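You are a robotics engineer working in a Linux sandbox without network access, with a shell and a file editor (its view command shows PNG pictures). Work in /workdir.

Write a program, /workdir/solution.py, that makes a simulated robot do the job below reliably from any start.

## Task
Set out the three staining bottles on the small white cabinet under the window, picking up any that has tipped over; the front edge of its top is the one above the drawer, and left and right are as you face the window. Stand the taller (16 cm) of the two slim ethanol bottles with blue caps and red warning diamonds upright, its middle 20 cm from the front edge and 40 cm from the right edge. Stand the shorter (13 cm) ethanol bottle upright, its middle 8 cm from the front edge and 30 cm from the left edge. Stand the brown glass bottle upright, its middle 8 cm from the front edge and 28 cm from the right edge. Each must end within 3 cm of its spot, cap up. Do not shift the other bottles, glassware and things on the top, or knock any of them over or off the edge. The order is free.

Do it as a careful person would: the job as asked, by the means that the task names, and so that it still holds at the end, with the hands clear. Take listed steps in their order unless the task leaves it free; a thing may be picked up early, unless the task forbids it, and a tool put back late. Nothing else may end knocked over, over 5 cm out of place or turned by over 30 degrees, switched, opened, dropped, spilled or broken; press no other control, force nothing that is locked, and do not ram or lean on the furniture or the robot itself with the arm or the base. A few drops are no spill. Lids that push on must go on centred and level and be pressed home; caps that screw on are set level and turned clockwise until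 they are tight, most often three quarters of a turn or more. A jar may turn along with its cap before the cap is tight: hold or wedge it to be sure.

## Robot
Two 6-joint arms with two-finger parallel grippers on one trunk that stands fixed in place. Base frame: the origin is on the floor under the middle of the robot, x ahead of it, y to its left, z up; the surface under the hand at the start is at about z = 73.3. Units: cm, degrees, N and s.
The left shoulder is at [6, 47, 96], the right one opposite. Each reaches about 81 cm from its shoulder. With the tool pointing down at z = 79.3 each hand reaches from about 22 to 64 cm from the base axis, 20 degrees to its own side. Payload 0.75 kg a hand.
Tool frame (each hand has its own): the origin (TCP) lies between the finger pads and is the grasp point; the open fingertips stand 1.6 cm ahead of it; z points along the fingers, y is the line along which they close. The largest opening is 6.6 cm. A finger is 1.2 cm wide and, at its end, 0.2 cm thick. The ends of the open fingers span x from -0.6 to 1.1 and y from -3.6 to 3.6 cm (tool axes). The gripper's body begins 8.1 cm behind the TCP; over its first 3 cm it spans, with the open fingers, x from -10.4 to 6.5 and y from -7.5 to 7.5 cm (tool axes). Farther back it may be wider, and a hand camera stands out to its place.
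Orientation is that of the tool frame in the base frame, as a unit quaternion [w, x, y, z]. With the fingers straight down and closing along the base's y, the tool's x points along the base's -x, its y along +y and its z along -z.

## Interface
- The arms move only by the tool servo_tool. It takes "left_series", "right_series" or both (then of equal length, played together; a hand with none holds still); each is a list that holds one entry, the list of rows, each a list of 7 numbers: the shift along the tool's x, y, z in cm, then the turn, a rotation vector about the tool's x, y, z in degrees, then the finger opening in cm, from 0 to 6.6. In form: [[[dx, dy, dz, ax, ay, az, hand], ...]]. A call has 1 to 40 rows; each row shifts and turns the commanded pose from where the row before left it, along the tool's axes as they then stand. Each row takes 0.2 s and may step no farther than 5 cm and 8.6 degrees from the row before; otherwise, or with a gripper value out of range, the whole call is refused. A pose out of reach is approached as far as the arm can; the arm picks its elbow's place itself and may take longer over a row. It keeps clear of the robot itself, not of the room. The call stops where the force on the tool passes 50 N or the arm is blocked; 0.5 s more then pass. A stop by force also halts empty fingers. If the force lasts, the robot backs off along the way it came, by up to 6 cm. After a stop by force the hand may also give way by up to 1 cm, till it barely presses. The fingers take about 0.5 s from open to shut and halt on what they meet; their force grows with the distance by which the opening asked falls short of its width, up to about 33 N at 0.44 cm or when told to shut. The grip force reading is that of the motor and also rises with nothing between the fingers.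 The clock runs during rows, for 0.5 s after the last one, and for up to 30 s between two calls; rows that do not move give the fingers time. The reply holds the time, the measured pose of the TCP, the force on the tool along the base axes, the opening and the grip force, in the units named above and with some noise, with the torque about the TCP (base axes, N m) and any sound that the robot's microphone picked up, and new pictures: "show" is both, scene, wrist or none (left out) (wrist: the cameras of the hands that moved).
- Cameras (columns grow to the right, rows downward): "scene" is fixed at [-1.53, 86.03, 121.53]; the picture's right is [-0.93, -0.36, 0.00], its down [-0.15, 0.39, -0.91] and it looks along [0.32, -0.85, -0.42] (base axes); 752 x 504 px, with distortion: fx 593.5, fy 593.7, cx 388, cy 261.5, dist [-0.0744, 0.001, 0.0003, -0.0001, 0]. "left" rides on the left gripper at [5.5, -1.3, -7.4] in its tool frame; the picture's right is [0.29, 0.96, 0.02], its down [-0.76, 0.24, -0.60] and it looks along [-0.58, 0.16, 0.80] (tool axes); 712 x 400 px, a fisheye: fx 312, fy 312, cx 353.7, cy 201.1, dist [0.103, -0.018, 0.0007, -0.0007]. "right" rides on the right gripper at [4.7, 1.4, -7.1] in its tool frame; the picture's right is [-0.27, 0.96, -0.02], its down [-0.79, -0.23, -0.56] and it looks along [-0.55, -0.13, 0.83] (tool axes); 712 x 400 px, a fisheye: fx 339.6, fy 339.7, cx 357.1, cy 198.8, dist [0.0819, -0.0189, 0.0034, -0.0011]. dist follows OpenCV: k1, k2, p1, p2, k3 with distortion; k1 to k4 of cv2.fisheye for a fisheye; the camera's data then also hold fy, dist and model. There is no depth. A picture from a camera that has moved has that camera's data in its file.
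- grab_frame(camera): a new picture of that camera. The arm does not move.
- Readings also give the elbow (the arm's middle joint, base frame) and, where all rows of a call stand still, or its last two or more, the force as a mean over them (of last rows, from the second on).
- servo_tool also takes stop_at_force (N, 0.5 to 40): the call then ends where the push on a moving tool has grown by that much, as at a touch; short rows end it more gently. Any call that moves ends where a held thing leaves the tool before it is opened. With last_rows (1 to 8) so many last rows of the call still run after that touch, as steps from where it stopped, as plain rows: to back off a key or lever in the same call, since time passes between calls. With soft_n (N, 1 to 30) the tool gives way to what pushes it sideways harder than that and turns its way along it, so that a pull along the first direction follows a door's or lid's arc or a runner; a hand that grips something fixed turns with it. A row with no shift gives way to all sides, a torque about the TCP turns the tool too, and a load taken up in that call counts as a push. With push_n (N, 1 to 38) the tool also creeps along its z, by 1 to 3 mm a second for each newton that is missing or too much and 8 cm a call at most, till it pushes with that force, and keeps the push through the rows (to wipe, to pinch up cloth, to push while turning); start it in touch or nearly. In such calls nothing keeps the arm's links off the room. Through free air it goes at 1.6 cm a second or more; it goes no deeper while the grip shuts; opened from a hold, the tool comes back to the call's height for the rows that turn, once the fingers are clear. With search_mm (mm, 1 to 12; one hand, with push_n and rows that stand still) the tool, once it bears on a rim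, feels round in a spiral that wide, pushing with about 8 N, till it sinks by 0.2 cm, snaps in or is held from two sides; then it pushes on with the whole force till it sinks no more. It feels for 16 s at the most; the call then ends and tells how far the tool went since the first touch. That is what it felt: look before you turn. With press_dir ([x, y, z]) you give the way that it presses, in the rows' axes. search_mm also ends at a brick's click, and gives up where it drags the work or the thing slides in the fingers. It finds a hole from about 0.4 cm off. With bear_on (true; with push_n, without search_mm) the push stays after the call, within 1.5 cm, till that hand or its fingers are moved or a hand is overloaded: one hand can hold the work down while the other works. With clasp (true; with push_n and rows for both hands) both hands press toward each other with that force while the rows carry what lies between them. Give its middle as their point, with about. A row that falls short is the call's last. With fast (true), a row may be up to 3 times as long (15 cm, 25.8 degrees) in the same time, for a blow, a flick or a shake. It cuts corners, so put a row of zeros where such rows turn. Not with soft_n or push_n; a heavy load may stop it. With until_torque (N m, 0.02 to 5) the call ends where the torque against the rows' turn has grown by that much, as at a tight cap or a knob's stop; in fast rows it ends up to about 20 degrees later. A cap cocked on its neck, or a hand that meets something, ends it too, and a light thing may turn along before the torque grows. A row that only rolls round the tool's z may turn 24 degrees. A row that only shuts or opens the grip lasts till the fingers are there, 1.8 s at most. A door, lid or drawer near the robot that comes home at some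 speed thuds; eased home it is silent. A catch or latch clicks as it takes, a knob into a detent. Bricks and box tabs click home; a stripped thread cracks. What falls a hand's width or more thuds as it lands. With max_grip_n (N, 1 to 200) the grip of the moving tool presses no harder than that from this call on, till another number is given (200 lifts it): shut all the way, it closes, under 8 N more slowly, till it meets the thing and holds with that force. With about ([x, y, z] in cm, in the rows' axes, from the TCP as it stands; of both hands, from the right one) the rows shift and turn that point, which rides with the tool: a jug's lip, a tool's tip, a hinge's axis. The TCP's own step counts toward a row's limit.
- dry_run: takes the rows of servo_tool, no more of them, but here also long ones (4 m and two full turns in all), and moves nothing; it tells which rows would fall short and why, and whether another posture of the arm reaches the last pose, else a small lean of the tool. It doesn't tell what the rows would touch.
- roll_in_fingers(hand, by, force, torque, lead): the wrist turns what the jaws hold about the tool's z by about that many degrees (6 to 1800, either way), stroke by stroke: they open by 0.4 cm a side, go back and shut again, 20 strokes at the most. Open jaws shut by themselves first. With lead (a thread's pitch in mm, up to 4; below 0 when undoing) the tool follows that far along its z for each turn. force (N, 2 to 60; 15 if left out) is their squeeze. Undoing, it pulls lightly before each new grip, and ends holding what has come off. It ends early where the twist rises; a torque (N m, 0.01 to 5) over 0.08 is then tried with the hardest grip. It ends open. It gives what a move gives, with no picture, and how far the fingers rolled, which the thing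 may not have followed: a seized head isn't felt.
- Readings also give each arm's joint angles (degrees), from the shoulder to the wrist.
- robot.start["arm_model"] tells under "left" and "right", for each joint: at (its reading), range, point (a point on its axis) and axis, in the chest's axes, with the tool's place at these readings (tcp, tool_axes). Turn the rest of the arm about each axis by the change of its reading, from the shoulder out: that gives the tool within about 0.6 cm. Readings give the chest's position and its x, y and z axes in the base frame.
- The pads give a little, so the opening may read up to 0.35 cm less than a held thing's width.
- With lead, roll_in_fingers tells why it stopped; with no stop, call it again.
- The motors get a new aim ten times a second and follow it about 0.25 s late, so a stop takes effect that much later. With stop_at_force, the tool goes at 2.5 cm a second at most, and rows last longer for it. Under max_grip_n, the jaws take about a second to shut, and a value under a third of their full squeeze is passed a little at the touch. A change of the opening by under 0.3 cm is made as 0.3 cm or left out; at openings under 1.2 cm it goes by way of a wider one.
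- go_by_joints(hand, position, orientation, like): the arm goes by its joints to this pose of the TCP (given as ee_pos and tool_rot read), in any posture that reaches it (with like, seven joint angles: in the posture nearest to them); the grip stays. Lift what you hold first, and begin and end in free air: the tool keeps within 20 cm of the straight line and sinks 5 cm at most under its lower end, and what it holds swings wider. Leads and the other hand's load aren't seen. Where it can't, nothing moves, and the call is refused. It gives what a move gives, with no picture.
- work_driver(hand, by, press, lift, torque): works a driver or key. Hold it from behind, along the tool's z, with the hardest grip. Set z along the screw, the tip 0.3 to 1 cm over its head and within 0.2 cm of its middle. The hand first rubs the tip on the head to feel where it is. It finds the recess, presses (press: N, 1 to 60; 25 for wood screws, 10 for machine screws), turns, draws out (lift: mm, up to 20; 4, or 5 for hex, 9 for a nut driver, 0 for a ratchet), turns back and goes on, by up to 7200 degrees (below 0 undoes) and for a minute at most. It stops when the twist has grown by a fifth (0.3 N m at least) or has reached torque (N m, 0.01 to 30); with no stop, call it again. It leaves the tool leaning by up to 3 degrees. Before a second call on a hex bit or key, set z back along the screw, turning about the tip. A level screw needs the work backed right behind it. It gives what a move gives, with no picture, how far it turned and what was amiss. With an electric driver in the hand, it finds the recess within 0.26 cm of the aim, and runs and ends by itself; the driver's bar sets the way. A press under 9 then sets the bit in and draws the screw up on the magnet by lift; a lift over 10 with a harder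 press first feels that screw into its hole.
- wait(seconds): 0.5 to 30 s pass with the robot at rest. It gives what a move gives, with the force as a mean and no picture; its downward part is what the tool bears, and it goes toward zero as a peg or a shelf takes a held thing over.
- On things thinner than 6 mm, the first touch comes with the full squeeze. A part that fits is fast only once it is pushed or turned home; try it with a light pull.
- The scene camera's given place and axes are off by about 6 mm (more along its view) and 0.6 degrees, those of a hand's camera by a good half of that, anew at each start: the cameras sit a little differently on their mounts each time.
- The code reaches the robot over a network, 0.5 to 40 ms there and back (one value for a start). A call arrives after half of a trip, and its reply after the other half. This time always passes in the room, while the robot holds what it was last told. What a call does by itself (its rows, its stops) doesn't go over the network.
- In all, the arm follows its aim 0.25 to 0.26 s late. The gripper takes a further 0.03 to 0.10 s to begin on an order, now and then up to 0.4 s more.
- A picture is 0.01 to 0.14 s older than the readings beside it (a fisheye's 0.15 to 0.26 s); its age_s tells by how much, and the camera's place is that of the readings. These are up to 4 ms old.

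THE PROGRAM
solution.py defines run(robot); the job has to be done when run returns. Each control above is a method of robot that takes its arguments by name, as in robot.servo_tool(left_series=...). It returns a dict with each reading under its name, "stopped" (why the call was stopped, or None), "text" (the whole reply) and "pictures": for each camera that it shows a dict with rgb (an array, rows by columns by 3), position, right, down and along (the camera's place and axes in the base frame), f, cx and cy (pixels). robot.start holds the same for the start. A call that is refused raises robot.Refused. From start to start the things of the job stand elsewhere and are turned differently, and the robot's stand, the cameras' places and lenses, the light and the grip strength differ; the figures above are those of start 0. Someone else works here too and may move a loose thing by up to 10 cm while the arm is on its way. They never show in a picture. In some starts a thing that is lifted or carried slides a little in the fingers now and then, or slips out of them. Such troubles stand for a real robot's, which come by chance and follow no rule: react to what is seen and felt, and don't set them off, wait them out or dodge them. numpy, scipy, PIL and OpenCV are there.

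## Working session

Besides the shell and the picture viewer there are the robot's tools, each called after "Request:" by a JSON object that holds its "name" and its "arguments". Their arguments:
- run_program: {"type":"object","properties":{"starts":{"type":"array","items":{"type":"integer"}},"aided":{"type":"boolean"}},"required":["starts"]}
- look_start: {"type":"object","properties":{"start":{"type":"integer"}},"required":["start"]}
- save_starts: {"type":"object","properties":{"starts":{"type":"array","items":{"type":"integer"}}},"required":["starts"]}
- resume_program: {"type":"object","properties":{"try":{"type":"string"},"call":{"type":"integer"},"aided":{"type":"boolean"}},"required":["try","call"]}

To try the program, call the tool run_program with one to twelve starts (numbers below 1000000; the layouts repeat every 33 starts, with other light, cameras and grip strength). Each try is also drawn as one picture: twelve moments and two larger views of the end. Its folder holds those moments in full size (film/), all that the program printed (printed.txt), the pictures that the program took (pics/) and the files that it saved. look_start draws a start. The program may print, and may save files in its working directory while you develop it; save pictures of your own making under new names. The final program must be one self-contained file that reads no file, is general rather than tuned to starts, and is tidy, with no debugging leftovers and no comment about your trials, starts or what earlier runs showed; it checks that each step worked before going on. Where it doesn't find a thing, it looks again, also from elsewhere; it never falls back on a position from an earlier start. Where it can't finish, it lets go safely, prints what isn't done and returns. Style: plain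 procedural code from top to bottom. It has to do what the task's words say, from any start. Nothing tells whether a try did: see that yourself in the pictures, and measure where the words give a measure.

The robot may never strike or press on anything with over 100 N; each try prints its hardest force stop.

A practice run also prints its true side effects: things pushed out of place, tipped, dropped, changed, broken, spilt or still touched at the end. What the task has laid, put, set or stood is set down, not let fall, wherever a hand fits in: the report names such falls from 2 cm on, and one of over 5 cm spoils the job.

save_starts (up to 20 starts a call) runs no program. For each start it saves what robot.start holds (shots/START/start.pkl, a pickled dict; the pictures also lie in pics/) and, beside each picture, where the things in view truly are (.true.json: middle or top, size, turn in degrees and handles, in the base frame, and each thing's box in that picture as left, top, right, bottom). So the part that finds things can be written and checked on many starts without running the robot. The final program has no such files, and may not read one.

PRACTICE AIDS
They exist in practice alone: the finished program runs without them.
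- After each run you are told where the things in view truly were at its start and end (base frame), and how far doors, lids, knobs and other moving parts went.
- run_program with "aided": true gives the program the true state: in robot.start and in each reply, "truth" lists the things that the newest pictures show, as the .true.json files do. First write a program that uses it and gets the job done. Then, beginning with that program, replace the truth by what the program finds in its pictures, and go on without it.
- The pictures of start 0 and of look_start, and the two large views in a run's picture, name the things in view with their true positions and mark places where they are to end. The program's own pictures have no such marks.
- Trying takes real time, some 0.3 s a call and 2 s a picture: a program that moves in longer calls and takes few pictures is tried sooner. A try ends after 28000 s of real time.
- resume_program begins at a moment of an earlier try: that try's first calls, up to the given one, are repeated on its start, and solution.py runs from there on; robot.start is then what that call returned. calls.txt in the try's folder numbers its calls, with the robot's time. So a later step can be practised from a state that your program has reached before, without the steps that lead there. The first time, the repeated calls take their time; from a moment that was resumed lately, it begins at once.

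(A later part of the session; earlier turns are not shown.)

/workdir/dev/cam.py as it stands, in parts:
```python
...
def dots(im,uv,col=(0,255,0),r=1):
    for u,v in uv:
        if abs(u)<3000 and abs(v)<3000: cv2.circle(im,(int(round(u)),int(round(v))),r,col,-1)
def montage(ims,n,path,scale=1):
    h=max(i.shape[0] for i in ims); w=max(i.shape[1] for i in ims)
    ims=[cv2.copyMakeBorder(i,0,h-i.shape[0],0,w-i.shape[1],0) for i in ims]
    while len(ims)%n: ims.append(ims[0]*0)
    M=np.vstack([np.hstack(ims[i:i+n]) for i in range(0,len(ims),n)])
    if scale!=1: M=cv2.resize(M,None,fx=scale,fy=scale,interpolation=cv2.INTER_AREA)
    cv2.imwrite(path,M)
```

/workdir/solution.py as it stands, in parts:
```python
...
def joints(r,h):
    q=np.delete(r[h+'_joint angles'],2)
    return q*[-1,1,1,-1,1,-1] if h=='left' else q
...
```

View /workdir/view/a.jpg

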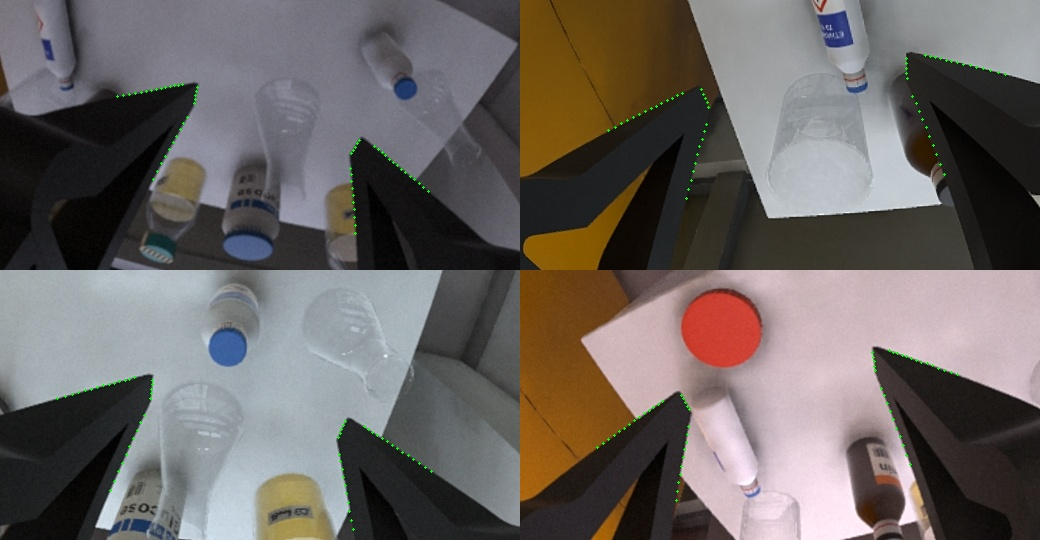

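```bash
cd /workdir; mkdir -p src
cat > src/p1.py <<'EOF'
"""Stands the two ethanol bottles and the brown bottle on their spots on the window cabinet.

The hands first survey the top. Its edges and the fingertips in the pictures give the cabinet's
place and correct the arms' readings, and outline models give the bottles and everything else on
it. Each bottle is then moved along a path that is checked for reach and clearance, set down by
touch and measured again. Units: cm and degrees, in the base frame unless stated.
"""
import cv2
import numpy as np
from scipy.spatial.transform import Rotation

UP = np.array([0.0, 0.0, 1.0])
HANDS = ("right", "left")
SIDE = {"left": 1, "right": -1}
OTHER = {"left": "right", "right": "left"}

# The cabinet's top, and each bottle's spot as distances from the front and the right edge.
TOP_SIZE = np.array([50.0, 80.0])
TOP_HEIGHT = 73.3
SPOTS = {"tall ethanol bottle": (20.0, 40.0),
         "brown bottle": (8.0, 28.0),
         "short ethanol bottle": (8.0, TOP_SIZE[1] - 30.0)}

# The robot.
SHOULDER = {hand: np.array([6.0, 47.0 * SIDE[hand], 96.0]) for hand in HANDS}
UPPER_ARM, ELBOW_BEND, FOREARM, HAND_LENGTH = 30.585, 11.227, 30.0, 20.0
STAND_FRONT, STAND_HEIGHT = 18.0, 83.3
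OPEN = 6.6
# Cross sections of a finger: tool z, least and greatest x, least and greatest y beyond its pad.
FINGER_SECTIONS = np.array([(1.6, -0.2, 0.8, 0.0, 0.2), (-3.0, -1.8, 1.7, 0.3, 2.2),
                            (-3.5, -1.9, 1.8, 0.3, 3.6), (-4.5, -2.0, 1.9, 0.3, 4.4),
                            (-6.5, -2.2, 2.2, -0.2, 4.4), (-9.0, -2.5, 2.5, -2.0, 4.4)])
# The edges that outline a fingertip in its hand's camera, y again counted from the pad.
FINGER_EDGES = np.array([[(1.5, 1.76, -2.0), (0.78, 0.2, 1.6)],
                         [(0.78, 0.0, 1.6), (-0.2, 0.0, 1.6)],
                         [(-0.2, 0.0, 1.6), (-1.48, 0.35, -2.0)]])
# Balls (x, y, z, radius in the tool frame) that fill a finger, and the rest of the hand.
FINGER_BALLS = np.array([(0.3, 0.3, 1.2, 0.45), (0.2, 0.55, 0.0, 0.7), (0.0, 0.9, -1.6, 1.1),
                         (0.0, 1.5, -3.4, 1.7), (0.0, 2.4, -5.2, 2.1), (0.0, 2.2, -7.6, 2.3)])
HAND_BALLS = np.array([(0.0, -3.4, -9.8, 3.0), (0.0, 0.0, -9.8, 3.0), (0.0, 3.4, -9.8, 3.0),
                       (5.2, -1.2, -7.6, 1.6), (5.2, 1.2, -7.6, 1.6), (3.4, 0.0, -9.5, 1.8),
                       (-4.8, 0.0, -11.8, 2.6), (-8.2, -1.0, -11.4, 2.5), (-8.2, 1.0, -11.4, 2.5),
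                       (0.0, 0.0, -14.5, 3.6), (0.0, 0.0, -19.5, 4.0)])

# What the pictures correct, and how far each value may be off: the cabinet's x, y, z and yaw;
# a camera's shift and turn on its mount; for a hand also its joints' offsets and their sag.
PARTS = {"top": np.arange(0, 4), "scene": np.arange(4, 10),
         "left": np.arange(10, 28), "right": np.arange(28, 46)}
HAND_SPREAD = [0.33] * 3 + [0.3] * 3 + [1.2, 1.0, 1.0, 3.0, 3.0, 3.0] + [0.01, 0.5, 0.5, 1.0, 1.0, 0.5]
SPREAD = np.array([3.0, 3.0, 1.0, 3.0] + [0.5, 0.5, 1.2] + [0.6] * 3 + HAND_SPREAD * 2)


# ---------------------------------------------------------------------------------- geometry

def unit(vectors):
    return vectors / np.maximum(np.linalg.norm(vectors, axis=-1, keepdims=True), 1e-9)


def turn(axis, degrees):
    """Rotation matrices about the axis "x", "y" or "z"."""
    angle = np.radians(np.asarray(degrees, float))
    k = "xyz".index(axis)
    i, j = (k + 1) % 3, (k + 2) % 3
    matrix = np.zeros(angle.shape + (3, 3))
    matrix[..., k, k] = 1
    matrix[..., i, i] = matrix[..., j, j] = np.cos(angle)
    matrix[..., j, i] = np.sin(angle)
    matrix[..., i, j] = -np.sin(angle)
    return matrix


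def rotation(vector):
    return Rotation.from_rotvec(vector, degrees=True).as_matrix()


def rotation_vector(matrix):
    return Rotation.from_matrix(matrix).as_rotvec(degrees=True)


def forward(hand, joints):
    """The TCP, the tool's axes and the elbow at these joint angles."""
    q = np.moveaxis(np.asarray(joints, float), -1, 0)
    waist = turn("z", q[0])
    elbow = SHOULDER[hand] + UPPER_ARM * (waist @ turn("y", q[1] + ELBOW_BEND))[..., 2]
    forearm = waist @ turn("y", q[1] + q[2] - 90)
    axes = forearm @ turn("x", q[3]) @ turn("y", q[4]) @ turn("x", q[5]) @ turn("y", 90)
    return elbow + FOREARM * forearm[..., 0] + HAND_LENGTH * axes[..., 2], axes, elbow


def inverse(hand, tcp, axes):
    """Joint angles for tool poses, elbow up and wrist bent forward; NaN where out of reach."""
    wrist = tcp - HAND_LENGTH * axes[..., 2] - SHOULDER[hand]
    span = np.linalg.norm(wrist, axis=-1)
    span = np.where((span > 12) & (span < UPPER_ARM + FOREARM), span, np.nan)
    waist = np.degrees(np.arctan2(wrist[..., 1], wrist[..., 0]))
    at_shoulder = np.arccos((UPPER_ARM ** 2 + span ** 2 - FOREARM ** 2) / (2 * UPPER_ARM * span))
    at_elbow = np.arccos((UPPER_ARM ** 2 + FOREARM ** 2 - span ** 2) / (2 * UPPER_ARM * FOREARM))
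    shoulder = np.degrees(np.arccos(wrist[..., 2] / span) - at_shoulder) - ELBOW_BEND
    elbow = 180 - np.degrees(at_elbow) + ELBOW_BEND
    m = turn("y", 90 - shoulder - elbow) @ turn("z", -waist) @ axes @ turn("y", -90)
    twist = np.arctan2(m[..., 1, 0], -m[..., 2, 0])
    bend = np.arccos(np.clip(m[..., 0, 0], -1, 1))
    roll = np.arctan2(m[..., 0, 1], m[..., 0, 2])
    return np.stack([waist, shoulder, elbow, *np.degrees([twist, bend, roll])], -1)


def joint_errors(fit, hand, joints):
    """How far the joints truly stand from their readings: an offset and a sag under gravity."""
    tcp, axes, elbow = forward(hand, joints)
    wrist = tcp - HAND_LENGTH * axes[..., 2]
    mass = tcp - 11 * axes[..., 2] - 2 * axes[..., 0]
    across = turn("z", joints[..., 0])[..., 1]
    forearm = unit(wrist - elbow)
    hinges = [(SHOULDER[hand], UP, 1), (SHOULDER[hand], across, 40), (elbow, across, 30),
              (wrist, forearm, 9), (wrist, unit(np.cross(forearm, axes[..., 2])), 9),
              (wrist, axes[..., 2], 2)]
    load = np.stack([np.sum(np.cross(mass - point, -UP) * axis, -1) / lever
                     for point, axis, lever in hinges], -1)
    return fit[PARTS[hand][6:12]] + fit[PARTS[hand][12:]] * load


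def read_joints(world, hand):
    """An arm's six joint readings, with the signs of the right arm."""
    mirror = -SIDE[hand]
    return np.delete(world["reply"][hand + "_joint angles"], 2) * [mirror, 1, 1, mirror, 1, mirror]


def true_joints(world, hand):
    joints = read_joints(world, hand)
    return joints + joint_errors(world["fit"], hand, joints)


def tool_pose(world, hand):
    return forward(hand, true_joints(world, hand))[:2]


def arm_balls(hand, joints, opening):
    """Centres and radii of balls that fill the fingers, the hand and the forearm."""
    tcp, axes, elbow = forward(hand, joints)
    finger = FINGER_BALLS + [0, opening / 2, 0, 0]
    balls = np.vstack([finger, finger * [1, -1, 1, 1], HAND_BALLS])
    centres = tcp[..., None, :] + balls[:, :3] @ np.swapaxes(axes, -1, -2)
    forearm = np.linspace(tcp - HAND_LENGTH * axes[..., 2], elbow, 7, axis=-2)[..., 1:, :]
    return np.concatenate([centres, forearm], -2), np.r_[balls[:, 3], [3.6] * 6]


def on_top(fit, from_front, from_right):
    """Points of the cabinet's top at these distances from its front and right edge."""
    x, y, z, yaw = fit[PARTS["top"]]
    flat = np.stack([from_front, from_right], -1) - TOP_SIZE / 2
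    return flat @ turn("z", yaw)[:, :2].T + [x, y, z]


def edge_distances(fit, points):
    """The points' distances from the front and the right edge of the top."""
    x, y, z, yaw = fit[PARTS["top"]]
    return (points - [x, y, z]) @ turn("z", yaw)[:, :2] + TOP_SIZE / 2


def top_height(world):
    return world["fit"][PARTS["top"][2]]


EOF
cat > src/p2.py <<'EOF'
# ----------------------------------------------------------------------------------- cameras

def project(picture, pose, points):
    """Pixels of points, for a camera at pose = (position, axes)."""
    x, y, z = np.moveaxis((points - pose[0]) @ pose[1], -1, 0)
    k = picture["dist"]
    if picture["model"] == "fisheye":
        radius = np.hypot(x, y) + 1e-9
        angle = np.arctan2(radius, z)
        a2 = np.minimum(angle, 1.5) ** 2
        scale = angle * (1 + a2 * (k[0] + a2 * (k[1] + a2 * (k[2] + a2 * k[3])))) / radius
        x, y = x * scale, y * scale
    else:
        x, y = x / np.maximum(z, 1), y / np.maximum(z, 1)
        r2 = np.minimum(x * x + y * y, 1.5)
        scale = 1 + r2 * (k[0] + r2 * (k[1] + r2 * k[4]))
        x, y = (x * scale + 2 * k[2] * x * y + k[3] * (r2 + 2 * x * x),
                y * scale + k[2] * (r2 + 2 * y * y) + 2 * k[3] * x * y)
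    pixels = np.stack([x * picture["f"] + picture["cx"], y * picture["fy"] + picture["cy"]], -1)
    return np.clip(pixels, -5000, 5000)


def sample(image, pixels):
    """The image's values at a two-dimensional array of pixels; 0 outside of it."""
    return cv2.remap(image, np.ascontiguousarray(pixels, np.float32), None, cv2.INTER_LINEAR)


def view_poses(view, fit, play):
    """The corrected poses of a view's camera and of the tool that it rides on."""
    name, mount = view["camera"], fit[PARTS[view["camera"]]]
    position, axes = view["mount"]
    position, axes = position + axes @ mount[:3], axes @ rotation(mount[3:6])
    if name == "scene":
        return (position, axes), None
    tcp, tool, _ = forward(name, view["joints"] + joint_errors(fit, name, view["joints"]) + play)
    return (tcp + tool @ position, tool @ axes), (tcp, tool)


def free_pixels(world, view, margin):
    """1 where the picture shows the room and not the robot."""
    picture = view["picture"]
    pose, tool = view_poses(view, world["fit"], view["play"])
    robot = np.zeros(picture["rgb"].shape[:2], np.uint8)
    for hand, (joints, opening) in view["arms"].items():
        if hand == view["camera"]:
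            steps = np.linspace(FINGER_SECTIONS[:-1], FINGER_SECTIONS[1:], 3, False, axis=1)
            sections = np.vstack([*steps, FINGER_SECTIONS[-1:]])
            for side in (1, -1):
                corners = np.array([[(x, side * (opening / 2 + y), s[0]) for x in s[1:3] for y in s[3:]]
                                    for s in sections])
                pixels = project(picture, pose, tool[0] + corners @ tool[1].T).astype(np.int32)
                for pair in zip(pixels[:-1], pixels[1:]):
                    cv2.fillConvexPoly(robot, cv2.convexHull(np.vstack(pair)), 1)
        else:
            centres, radii = arm_balls(hand, joints, opening)
            upper_arm = np.linspace(SHOULDER[hand], centres[-1], 10)
            centres = np.vstack([centres, upper_arm, SHOULDER[hand], SHOULDER[hand] - 9 * UP])
            radii = np.r_[radii, [3.0] * 10, 6.0, 9.0] + 0.5
            depths = (centres - pose[0]) @ pose[1][:, 2]
            sizes = picture["f"] * radii / np.linalg.norm(centres - pose[0], axis=1)
            for pixel, size in zip(project(picture, pose, centres[depths > 3]), sizes[depths > 3]):
                cv2.circle(robot, (int(pixel[0]), int(pixel[1])), int(1.15 * size), 1, -1)
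    free = 1 - cv2.dilate(robot, np.ones((2 * margin + 1, 2 * margin + 1), np.uint8))
    if picture["model"] == "fisheye":
        rows, columns = np.indices(free.shape)
        free[np.hypot(columns - picture["cx"], rows - picture["cy"]) > 1.15 * picture["f"]] = 0
    return free.astype(np.float32)


def take_view(world, camera):
    """A new picture, with what is needed to place its camera."""
    picture = world["robot"].grab_frame(camera=camera)["pictures"][camera]
    position = np.array(picture["position"], float)
    axes = rotation(rotation_vector(np.array([picture[k] for k in ("right", "down", "along")]).T))
    view = {"camera": camera, "picture": picture, "mount": (position, axes), "play": np.zeros(6),
            "arms": {h: (read_joints(world, h), world["reply"][h + "_width"]) for h in HANDS},
            "white": cv2.GaussianBlur(picture["rgb"].min(2).astype(np.float32), (0, 0), 0.9)}
    if camera != "scene":
        view["joints"] = read_joints(world, camera)
        tcp, tool, _ = forward(camera, view["joints"])
        view["mount"] = (tool.T @ (position - tcp), tool.T @ axes)
    view["pose"] = view_poses(view, world["fit"], view["play"])[0]
    view["free"] = free_pixels(world, view, 4 if world["calibrated"] else 18)
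    return view


def top_outline(inset=0.0):
    """Points round the top, counter-clockwise, as distances from its edges, and their tangents."""
    corners = inset + np.array([(0, 0), (1, 0), (1, 1), (0, 1), (0, 0)]) * (TOP_SIZE - 2 * inset)
    sides = [np.linspace(a, b, count)[1:-1]
             for a, b, count in zip(corners[:-1], corners[1:], (40, 64, 40, 64))]
    return np.vstack(sides), unit(np.vstack([np.gradient(side, axis=0) for side in sides]))


def known_edges(view, fit, play, ahead=0.0):
    """Pixels along the top's edges and the fingertips, with the bright side on their right."""
    pose, tool = view_poses(view, fit, play)
    places, tangents = top_outline()
    points = on_top(fit, *(places + ahead * tangents).T)
    if tool:
        ends = FINGER_EDGES + [0, view["arms"][view["camera"]][1] / 2, 0]
        ends = np.vstack([ends, ends[:, ::-1] * [1, -1, 1]])
        shares = np.linspace(0.15, 0.85, 6)[:, None, None] + ahead / 4
        tips = (ends[:, 0] + shares * (ends[:, 1] - ends[:, 0])).reshape(-1, 3)
        points = np.vstack([points, tool[0] + tips @ tool[1].T])
    return project(view["picture"], pose, points), points


def top_colour(view, fit, image):
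    """The value that the bare top has in an image of this view."""
    grid = np.meshgrid(np.arange(3, TOP_SIZE[0] - 2), np.arange(3, TOP_SIZE[1] - 2))
    pixels = project(view["picture"], view["pose"], on_top(fit, *grid))
    seen = sample(view["free"], pixels) > 0.99
    if seen.sum() < 30:
        return np.maximum(np.percentile(image, 75, axis=(0, 1)), 1)
    white = sample(view["white"], pixels)[seen]
    return np.maximum(np.median(sample(image, pixels)[seen][white >= np.percentile(white, 30)], 0), 1)


def measure_edges(view, fit, span):
    """Seeks each known edge within span pixels: where the top's white first ends."""
    pixels, points = known_edges(view, fit, view["play"])
    tangents = unit(known_edges(view, fit, view["play"], 0.1)[0] - pixels)
    normals = tangents @ [[0, 1], [-1, 0]]
    steps = np.arange(-span - 4, span + 5)
    lines = pixels[:, None] + steps[:, None] * normals[:, None]
    white = sample(view["white"], lines) / top_colour(view, fit, view["white"])
    white = np.minimum.accumulate(white, 1)
    count = len(top_outline()[0])
    usable = np.vstack([sample(view["free"], lines[:count]),
                        sample(np.ones_like(view["free"]), lines)[count:]]) > 0.99
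    eye = view["pose"][0]
    over_stand = eye[0] + (points[:, 0] - eye[0]) * (eye[2] - STAND_HEIGHT) / (eye[2] - fit[2])
    usable[:count] &= over_stand[:count, None] > STAND_FRONT
    if view["camera"] != "scene" and view["arms"][view["camera"]][1] < OPEN - 0.2:
        usable[count:] = False
    fall = white[:, 3:-5] - white[:, 5:-3]
    valid = usable[:, :-8] & usable[:, 8:] & (white[:, :-8] > 0.6) & (white[:, :-8] - white[:, 8:] > 0.1)
    valid[count:] &= white[count:, 8:] < 0.45
    best = np.argmax(fall * valid * np.exp(-(steps[4:-4] / span) ** 2), 1)
    rows, inner = np.arange(len(best)), np.clip(best, 1, 2 * span - 1)
    before, peak, after = (fall[rows, inner + k] for k in (-1, 0, 1))
    found = valid[rows, inner] & (peak > 0.05) & (peak >= before) & (peak >= after)
    shift = inner - span + 0.5 * (after - before) / np.maximum(2 * peak - before - after, 1e-6)
    return pixels + np.where(found, shift, 0)[:, None] * normals, normals * found[:, None]


def register(world, views, spans):
    """Updates the cabinet's place and the robot's errors from the known edges in new views."""
    before, fit = world["fit"], world["fit"].copy()
    for span in spans:
        information = world["information"].copy()
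        gradient = information @ (fit - before)
        plays = []
        for view in views:
            found, normals = measure_edges(view, fit, span)

            def misses(values, play):
                return np.sum((known_edges(view, values, play)[0] - found) * normals, 1)

            miss = misses(fit, view["play"])
            weight = 0.5 / np.sqrt(1 + (4 * miss / span) ** 2) / max(1, span / 8)
            slopes = np.zeros((len(miss), len(fit)))
            for i in np.r_[PARTS["top"], PARTS[view["camera"]]]:
                slopes[:, i] = weight * (misses(fit + np.eye(len(fit))[i] / 100, view["play"]) - miss) * 100
            by_play = np.zeros((len(miss), 6))
            if view["camera"] != "scene":
                by_play = slopes[:, PARTS[view["camera"]][6:12]]
            solve = np.linalg.inv(by_play.T @ by_play + np.diag(JOINT_PLAY ** -2))
            pull = by_play.T @ (weight * miss) + view["play"] / JOINT_PLAY ** 2
            coupling = by_play.T @ slopes
            information += slopes.T @ slopes - coupling.T @ solve @ coupling
            gradient += slopes.T @ (weight * miss) - coupling.T @ solve @ pull
            plays.append((solve @ pull, solve @ coupling))
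            view["edge hits"] = np.sum(normals.any(1) & (abs(miss) < 1.5))
        step = -np.linalg.solve(information, gradient)
        fit += step
        world["fit"] = fit
        for view, (own, coupled) in zip(views, plays):
            view["play"] = view["play"] - own - coupled @ step
            view["pose"] = view_poses(view, fit, view["play"])[0]
            view["free"] = free_pixels(world, view, max(3, span // 2))
    world["information"] = information


def find_cabinet(world, views):
    """A first place for the top: the rectangle that is white inside and darker all round."""
    xs, ys = np.arange(0.0, 121), np.arange(-90.0, 91)
    plane = np.stack([*np.meshgrid(xs, ys), np.full((len(ys), len(xs)), TOP_HEIGHT)], -1)
    total, count = 0, 1e-3
    for view in views:
        pixels = project(view["picture"], view["pose"], plane)
        seen, white = sample(view["free"], pixels), sample(view["white"], pixels)
        if seen.sum() > 100:
            total = total + seen * np.minimum(white / max(np.percentile(white[seen > 0], 90), 1), 1)
            count = count + seen
    white = (total / count).astype(np.float32)
    centres = np.stack(np.meshgrid(np.arange(38.0, 76), np.arange(-30.0, 31)), -1).reshape(-1, 1, 2)
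    best = (-np.inf, None)
    for yaw in np.arange(-24, 25, 1.5):
        inner, outer = ((top_outline(inset)[0] - TOP_SIZE / 2) @ turn("z", yaw)[:2, :2].T
                        + centres - [xs[0], ys[0]] for inset in (2.5, -2.5))
        contrast = np.mean(sample(white, inner) - sample(white, outer), 1)
        if contrast.max() > best[0]:
            best = (contrast.max(), [*centres[contrast.argmax(), 0], TOP_HEIGHT, yaw])
    world["fit"] = np.zeros(len(SPREAD))
    world["fit"][PARTS["top"]] = best[1]
    world["information"] = np.diag(SPREAD ** -2)
    register(world, views, (30, 24, 18, 12, 8, 5, 4))
    world["calibrated"] = np.median([view["edge hits"] for view in views]) > 50


EOF
sed -i 's/^SPREAD = .*/&\nJOINT_PLAY = np.array([0.1, 0.1, 0.1, 0.3, 0.3, 0.3])/' src/p1.py
cat > dev/build.sh <<'EOF'
#!/bin/bash
cd /workdir; cat src/p[0-9].py > dev/sol.py
if [ "$1" = dev ]; then cat dev/sol.py dev/wrap.py > solution.py; elif [ "$1" = final ]; then cp dev/sol.py solution.py; fi
EOF
chmod +x dev/build.sh; dev/build.sh
cat > dev/rep.py <<'EOF'
import sys,pickle,glob,time,types
import numpy as np, cv2
import sol as S
from cam import montage,dots
np.set_printoptions(precision=2,suppress=True,linewidth=220)
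def world0(): return {'fit':np.zeros(len(S.SPREAD)),'calibrated':False,'things':{}}
def view_of(w,r,c):
    w['reply']=r; w['robot']=types.SimpleNamespace(grab_frame=lambda camera:r)
    v=S.take_view(w,c); v['tag']=r.get('tag'); v['truth']=r.get('truth'); return v
def survey(d):
    L=pickle.load(open(d+'/log.pkl','rb')); w=world0(); V=[]
    R=[r for r in L[2:] if r['tag']=='survey']
    for r in R: V.append(view_of(w,r,r['cmd'][0]))
    V.append(view_of(w,R[-1],'scene'))
    S.find_cabinet(w,V)
    return L,w,V
EOF
cat > dev/t_cal.py <<'EOF'
from rep import *
for d in sorted(glob.glob('../runs/00[67]*')):
    t=time.time(); L,w,V=survey(d); t=time.time()-t
    top=[t for r in L for t in r['truth'] if 'top' in t][0]
    f0=w['fit'].copy()
    print(d[8:],'%.1fs'%t,'top err',w['fit'][:4]-[*top['top'],top['yaw']+90],[int(v['edge hits']) for v in V])
    out=[]
    for r in L[10:]:
        h=r['cmd'][0]
        if h in r['pictures'] and h=='right':
            v=view_of(w,r,h); a=S.view_poses(v,w['fit'],v['play'])[1]; S.register(w,[v],(10,6,4)); b=S.view_poses(v,w['fit'],v['play'])[1]
            out.append('%s %d %.1f/%.1f'%(r['tag'],v['edge hits'],np.linalg.norm(a[0]-b[0]),np.linalg.norm(S.rotation_vector(a[1].T@b[1]))))
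    if len(sys.argv)>1: print('    ',' | '.join(out))
    print('    sag',f0[41:46],w['fit'][41:46],'off',w['fit'][34:40])
    if d.endswith('start14'):
        ims=[]
        for v in V[:4]+V[-2:]:
            im=v['picture']['rgb'][:,:,::-1].copy(); im[v['free']==0,2]=120
            dots(im,S.known_edges(v,w['fit'],v['play'])[0]); f,n=S.measure_edges(v,w['fit'],4); dots(im,f[n.any(1)],(255,0,255))
            dots(im,S.project(v['picture'],v['pose'],np.linspace([18,-60,83.3],[18,60,83.3],60)),(0,255,255)); ims.append(im[-400:,:712])
        montage(ims,3,'../view/a.jpg',.75)
EOF
cd dev; python3 t_cal.py
```

```text
006_start0 1.6s top err [-0.94  0.34  0.44 -0.4 ] [109, 59, 67, 111, 108, 82, 53, 91, 88]
    sag [-0.2   0.05 -0.48 -0.14 -0.02] [-0.4   0.17 -0.8   0.84 -0.02] off [-0.11 -0.39  0.66  2.09 -1.01  2.52]
006_start16 1.7s top err [-1.59 -0.07  0.02 -0.01] [105, 80, 74, 104, 86, 62, 69, 76, 157]
    sag [-0.1  -0.03 -0.22 -0.09 -0.  ] [-0.31  0.04  0.04  0.25 -0.  ] off [ 0.71 -0.09  0.67 -0.82  0.99  2.9 ]
006_start5 1.7s top err [-2.2   0.92  0.37 -0.26] [96, 45, 66, 96, 87, 59, 44, 81, 111]
    sag [-0.25  0.13 -0.12 -0.02 -0.  ] [-0.24  0.09 -0.21 -0.02 -0.01] off [-0.46 -0.12  0.36  3.58  2.49 -1.91]
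006_start7 1.7s top err [-0.18  0.09  0.35  1.31] [111, 58, 68, 87, 107, 66, 65, 88, 140]
    sag [-0.   -0.08 -0.4  -0.19 -0.  ] [-0.   -0.12 -0.56 -0.26 -0.  ] off [ 0.52 -0.45 -0.36 -1.67 -1.94  0.51]
007_start1 1.7s top err [-0.87  0.54  0.35 -0.06] [103, 40, 53, 77, 111, 34, 44, 51, 133]
    sag [ 0.18 -0.1  -0.86 -0.29 -0.  ] [ 0.3   0.25 -0.84 -0.22 -0.01] off [-0.22 -0.32  0.2  -0.12 -0.47  0.23]
007_start10 1.6s top err [-1.17 -0.42  0.91 -0.51] [92, 32, 48, 107, 82, 51, 53, 33, 152]
    sag [-0.2  -0.05 -0.56 -0.47 -0.01] [ 0.1  -0.37 -1.    0.27 -0.01] off [-0.72 -0.62  0.59  1.64  1.33  3.4 ]
007_start13 1.6s top err [-1.98 -0.12  0.46  0.87] [65, 48, 59, 42, 112, 45, 48, 73, 82]
    sag [ 0.01  0.07 -0.42  0.23 -0.03] [ 0.01  0.07 -0.42  0.23 -0.03] off [ 0.73 -0.34  0.19 -0.14  1.68  0.17]
007_start14 1.7s top err [-1.69  0.95  0.13  1.4 ] [106, 66, 46, 74, 85, 30, 57, 63, 44]
    sag [-0.07  0.08 -0.33 -0.32 -0.  ] [ 0.56  0.57 -1.02  0.16 -0.02] off [ 2.17 -0.46  0.02 -2.08 -0.66 -2.39]
007_start19 1.8s top err [-0.87  0.27  0.37  1.09] [58, 56, 51, 52, 60, 53, 68, 44, 59]
    sag [ 0.16 -0.03 -0.46 -0.33 -0.01] [ 0.35  0.15 -0.15 -0.68 -0.01] off [-0.58 -0.11  0.16  2.51 -2.49  2.22]
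007_start22 1.8s top err [-1.09 -0.23  0.47  0.09] [103, 68, 62, 110, 107, 40, 30, 36, 154]
    sag [-0.36  0.11 -0.28  0.03  0.01] [-0.17  0.18  0.24 -0.13  0.01] off [-0.58  0.19  0.18  2.59 -1.7  -2.75]
007_start3 1.7s top err [-1.58  0.59  0.42  0.03] [97, 80, 69, 95, 94, 94, 72, 107, 120]
    sag [-0.29  0.14 -0.31  0.17  0.  ] [-0.1   0.15  0.12 -0.12 -0.02] off [-0.52 -0.12  0.72  2.97 -0.96  0.3 ]
007_start4 1.7s top err [-1.89 -0.2   0.47 -1.02] [107, 57, 62, 102, 97, 86, 67, 89, 125]
    sag [-0.33  0.03 -1.   -0.23 -0.  ] [ 0.1   0.35 -1.25 -0.29 -0.01] off [ 0.56 -0.93  0.65 -1.78 -0.57 -0.46]
007_start5 1.7s top err [-2.03  0.8   0.22 -0.17] [98, 48, 79, 108, 84, 32, 47, 73, 111]
    sag [-0.01  0.09 -0.15  0.14  0.  ] [ 0.1   0.04  0.71  0.33 -0.01] off [-0.61 -0.19  0.54  3.28  2.14 -2.2 ]
007_start6 1.6s top err [-1.93 -0.66  0.27 -0.47] [85, 27, 66, 55, 94, 36, 57, 94, 118]
    sag [ 0.09  0.03 -0.57 -0.11  0.01] [ 0.09  0.03 -0.57 -0.11  0.01] off [ 0.26  0.46  0.17 -2.14  2.18  0.94]
```

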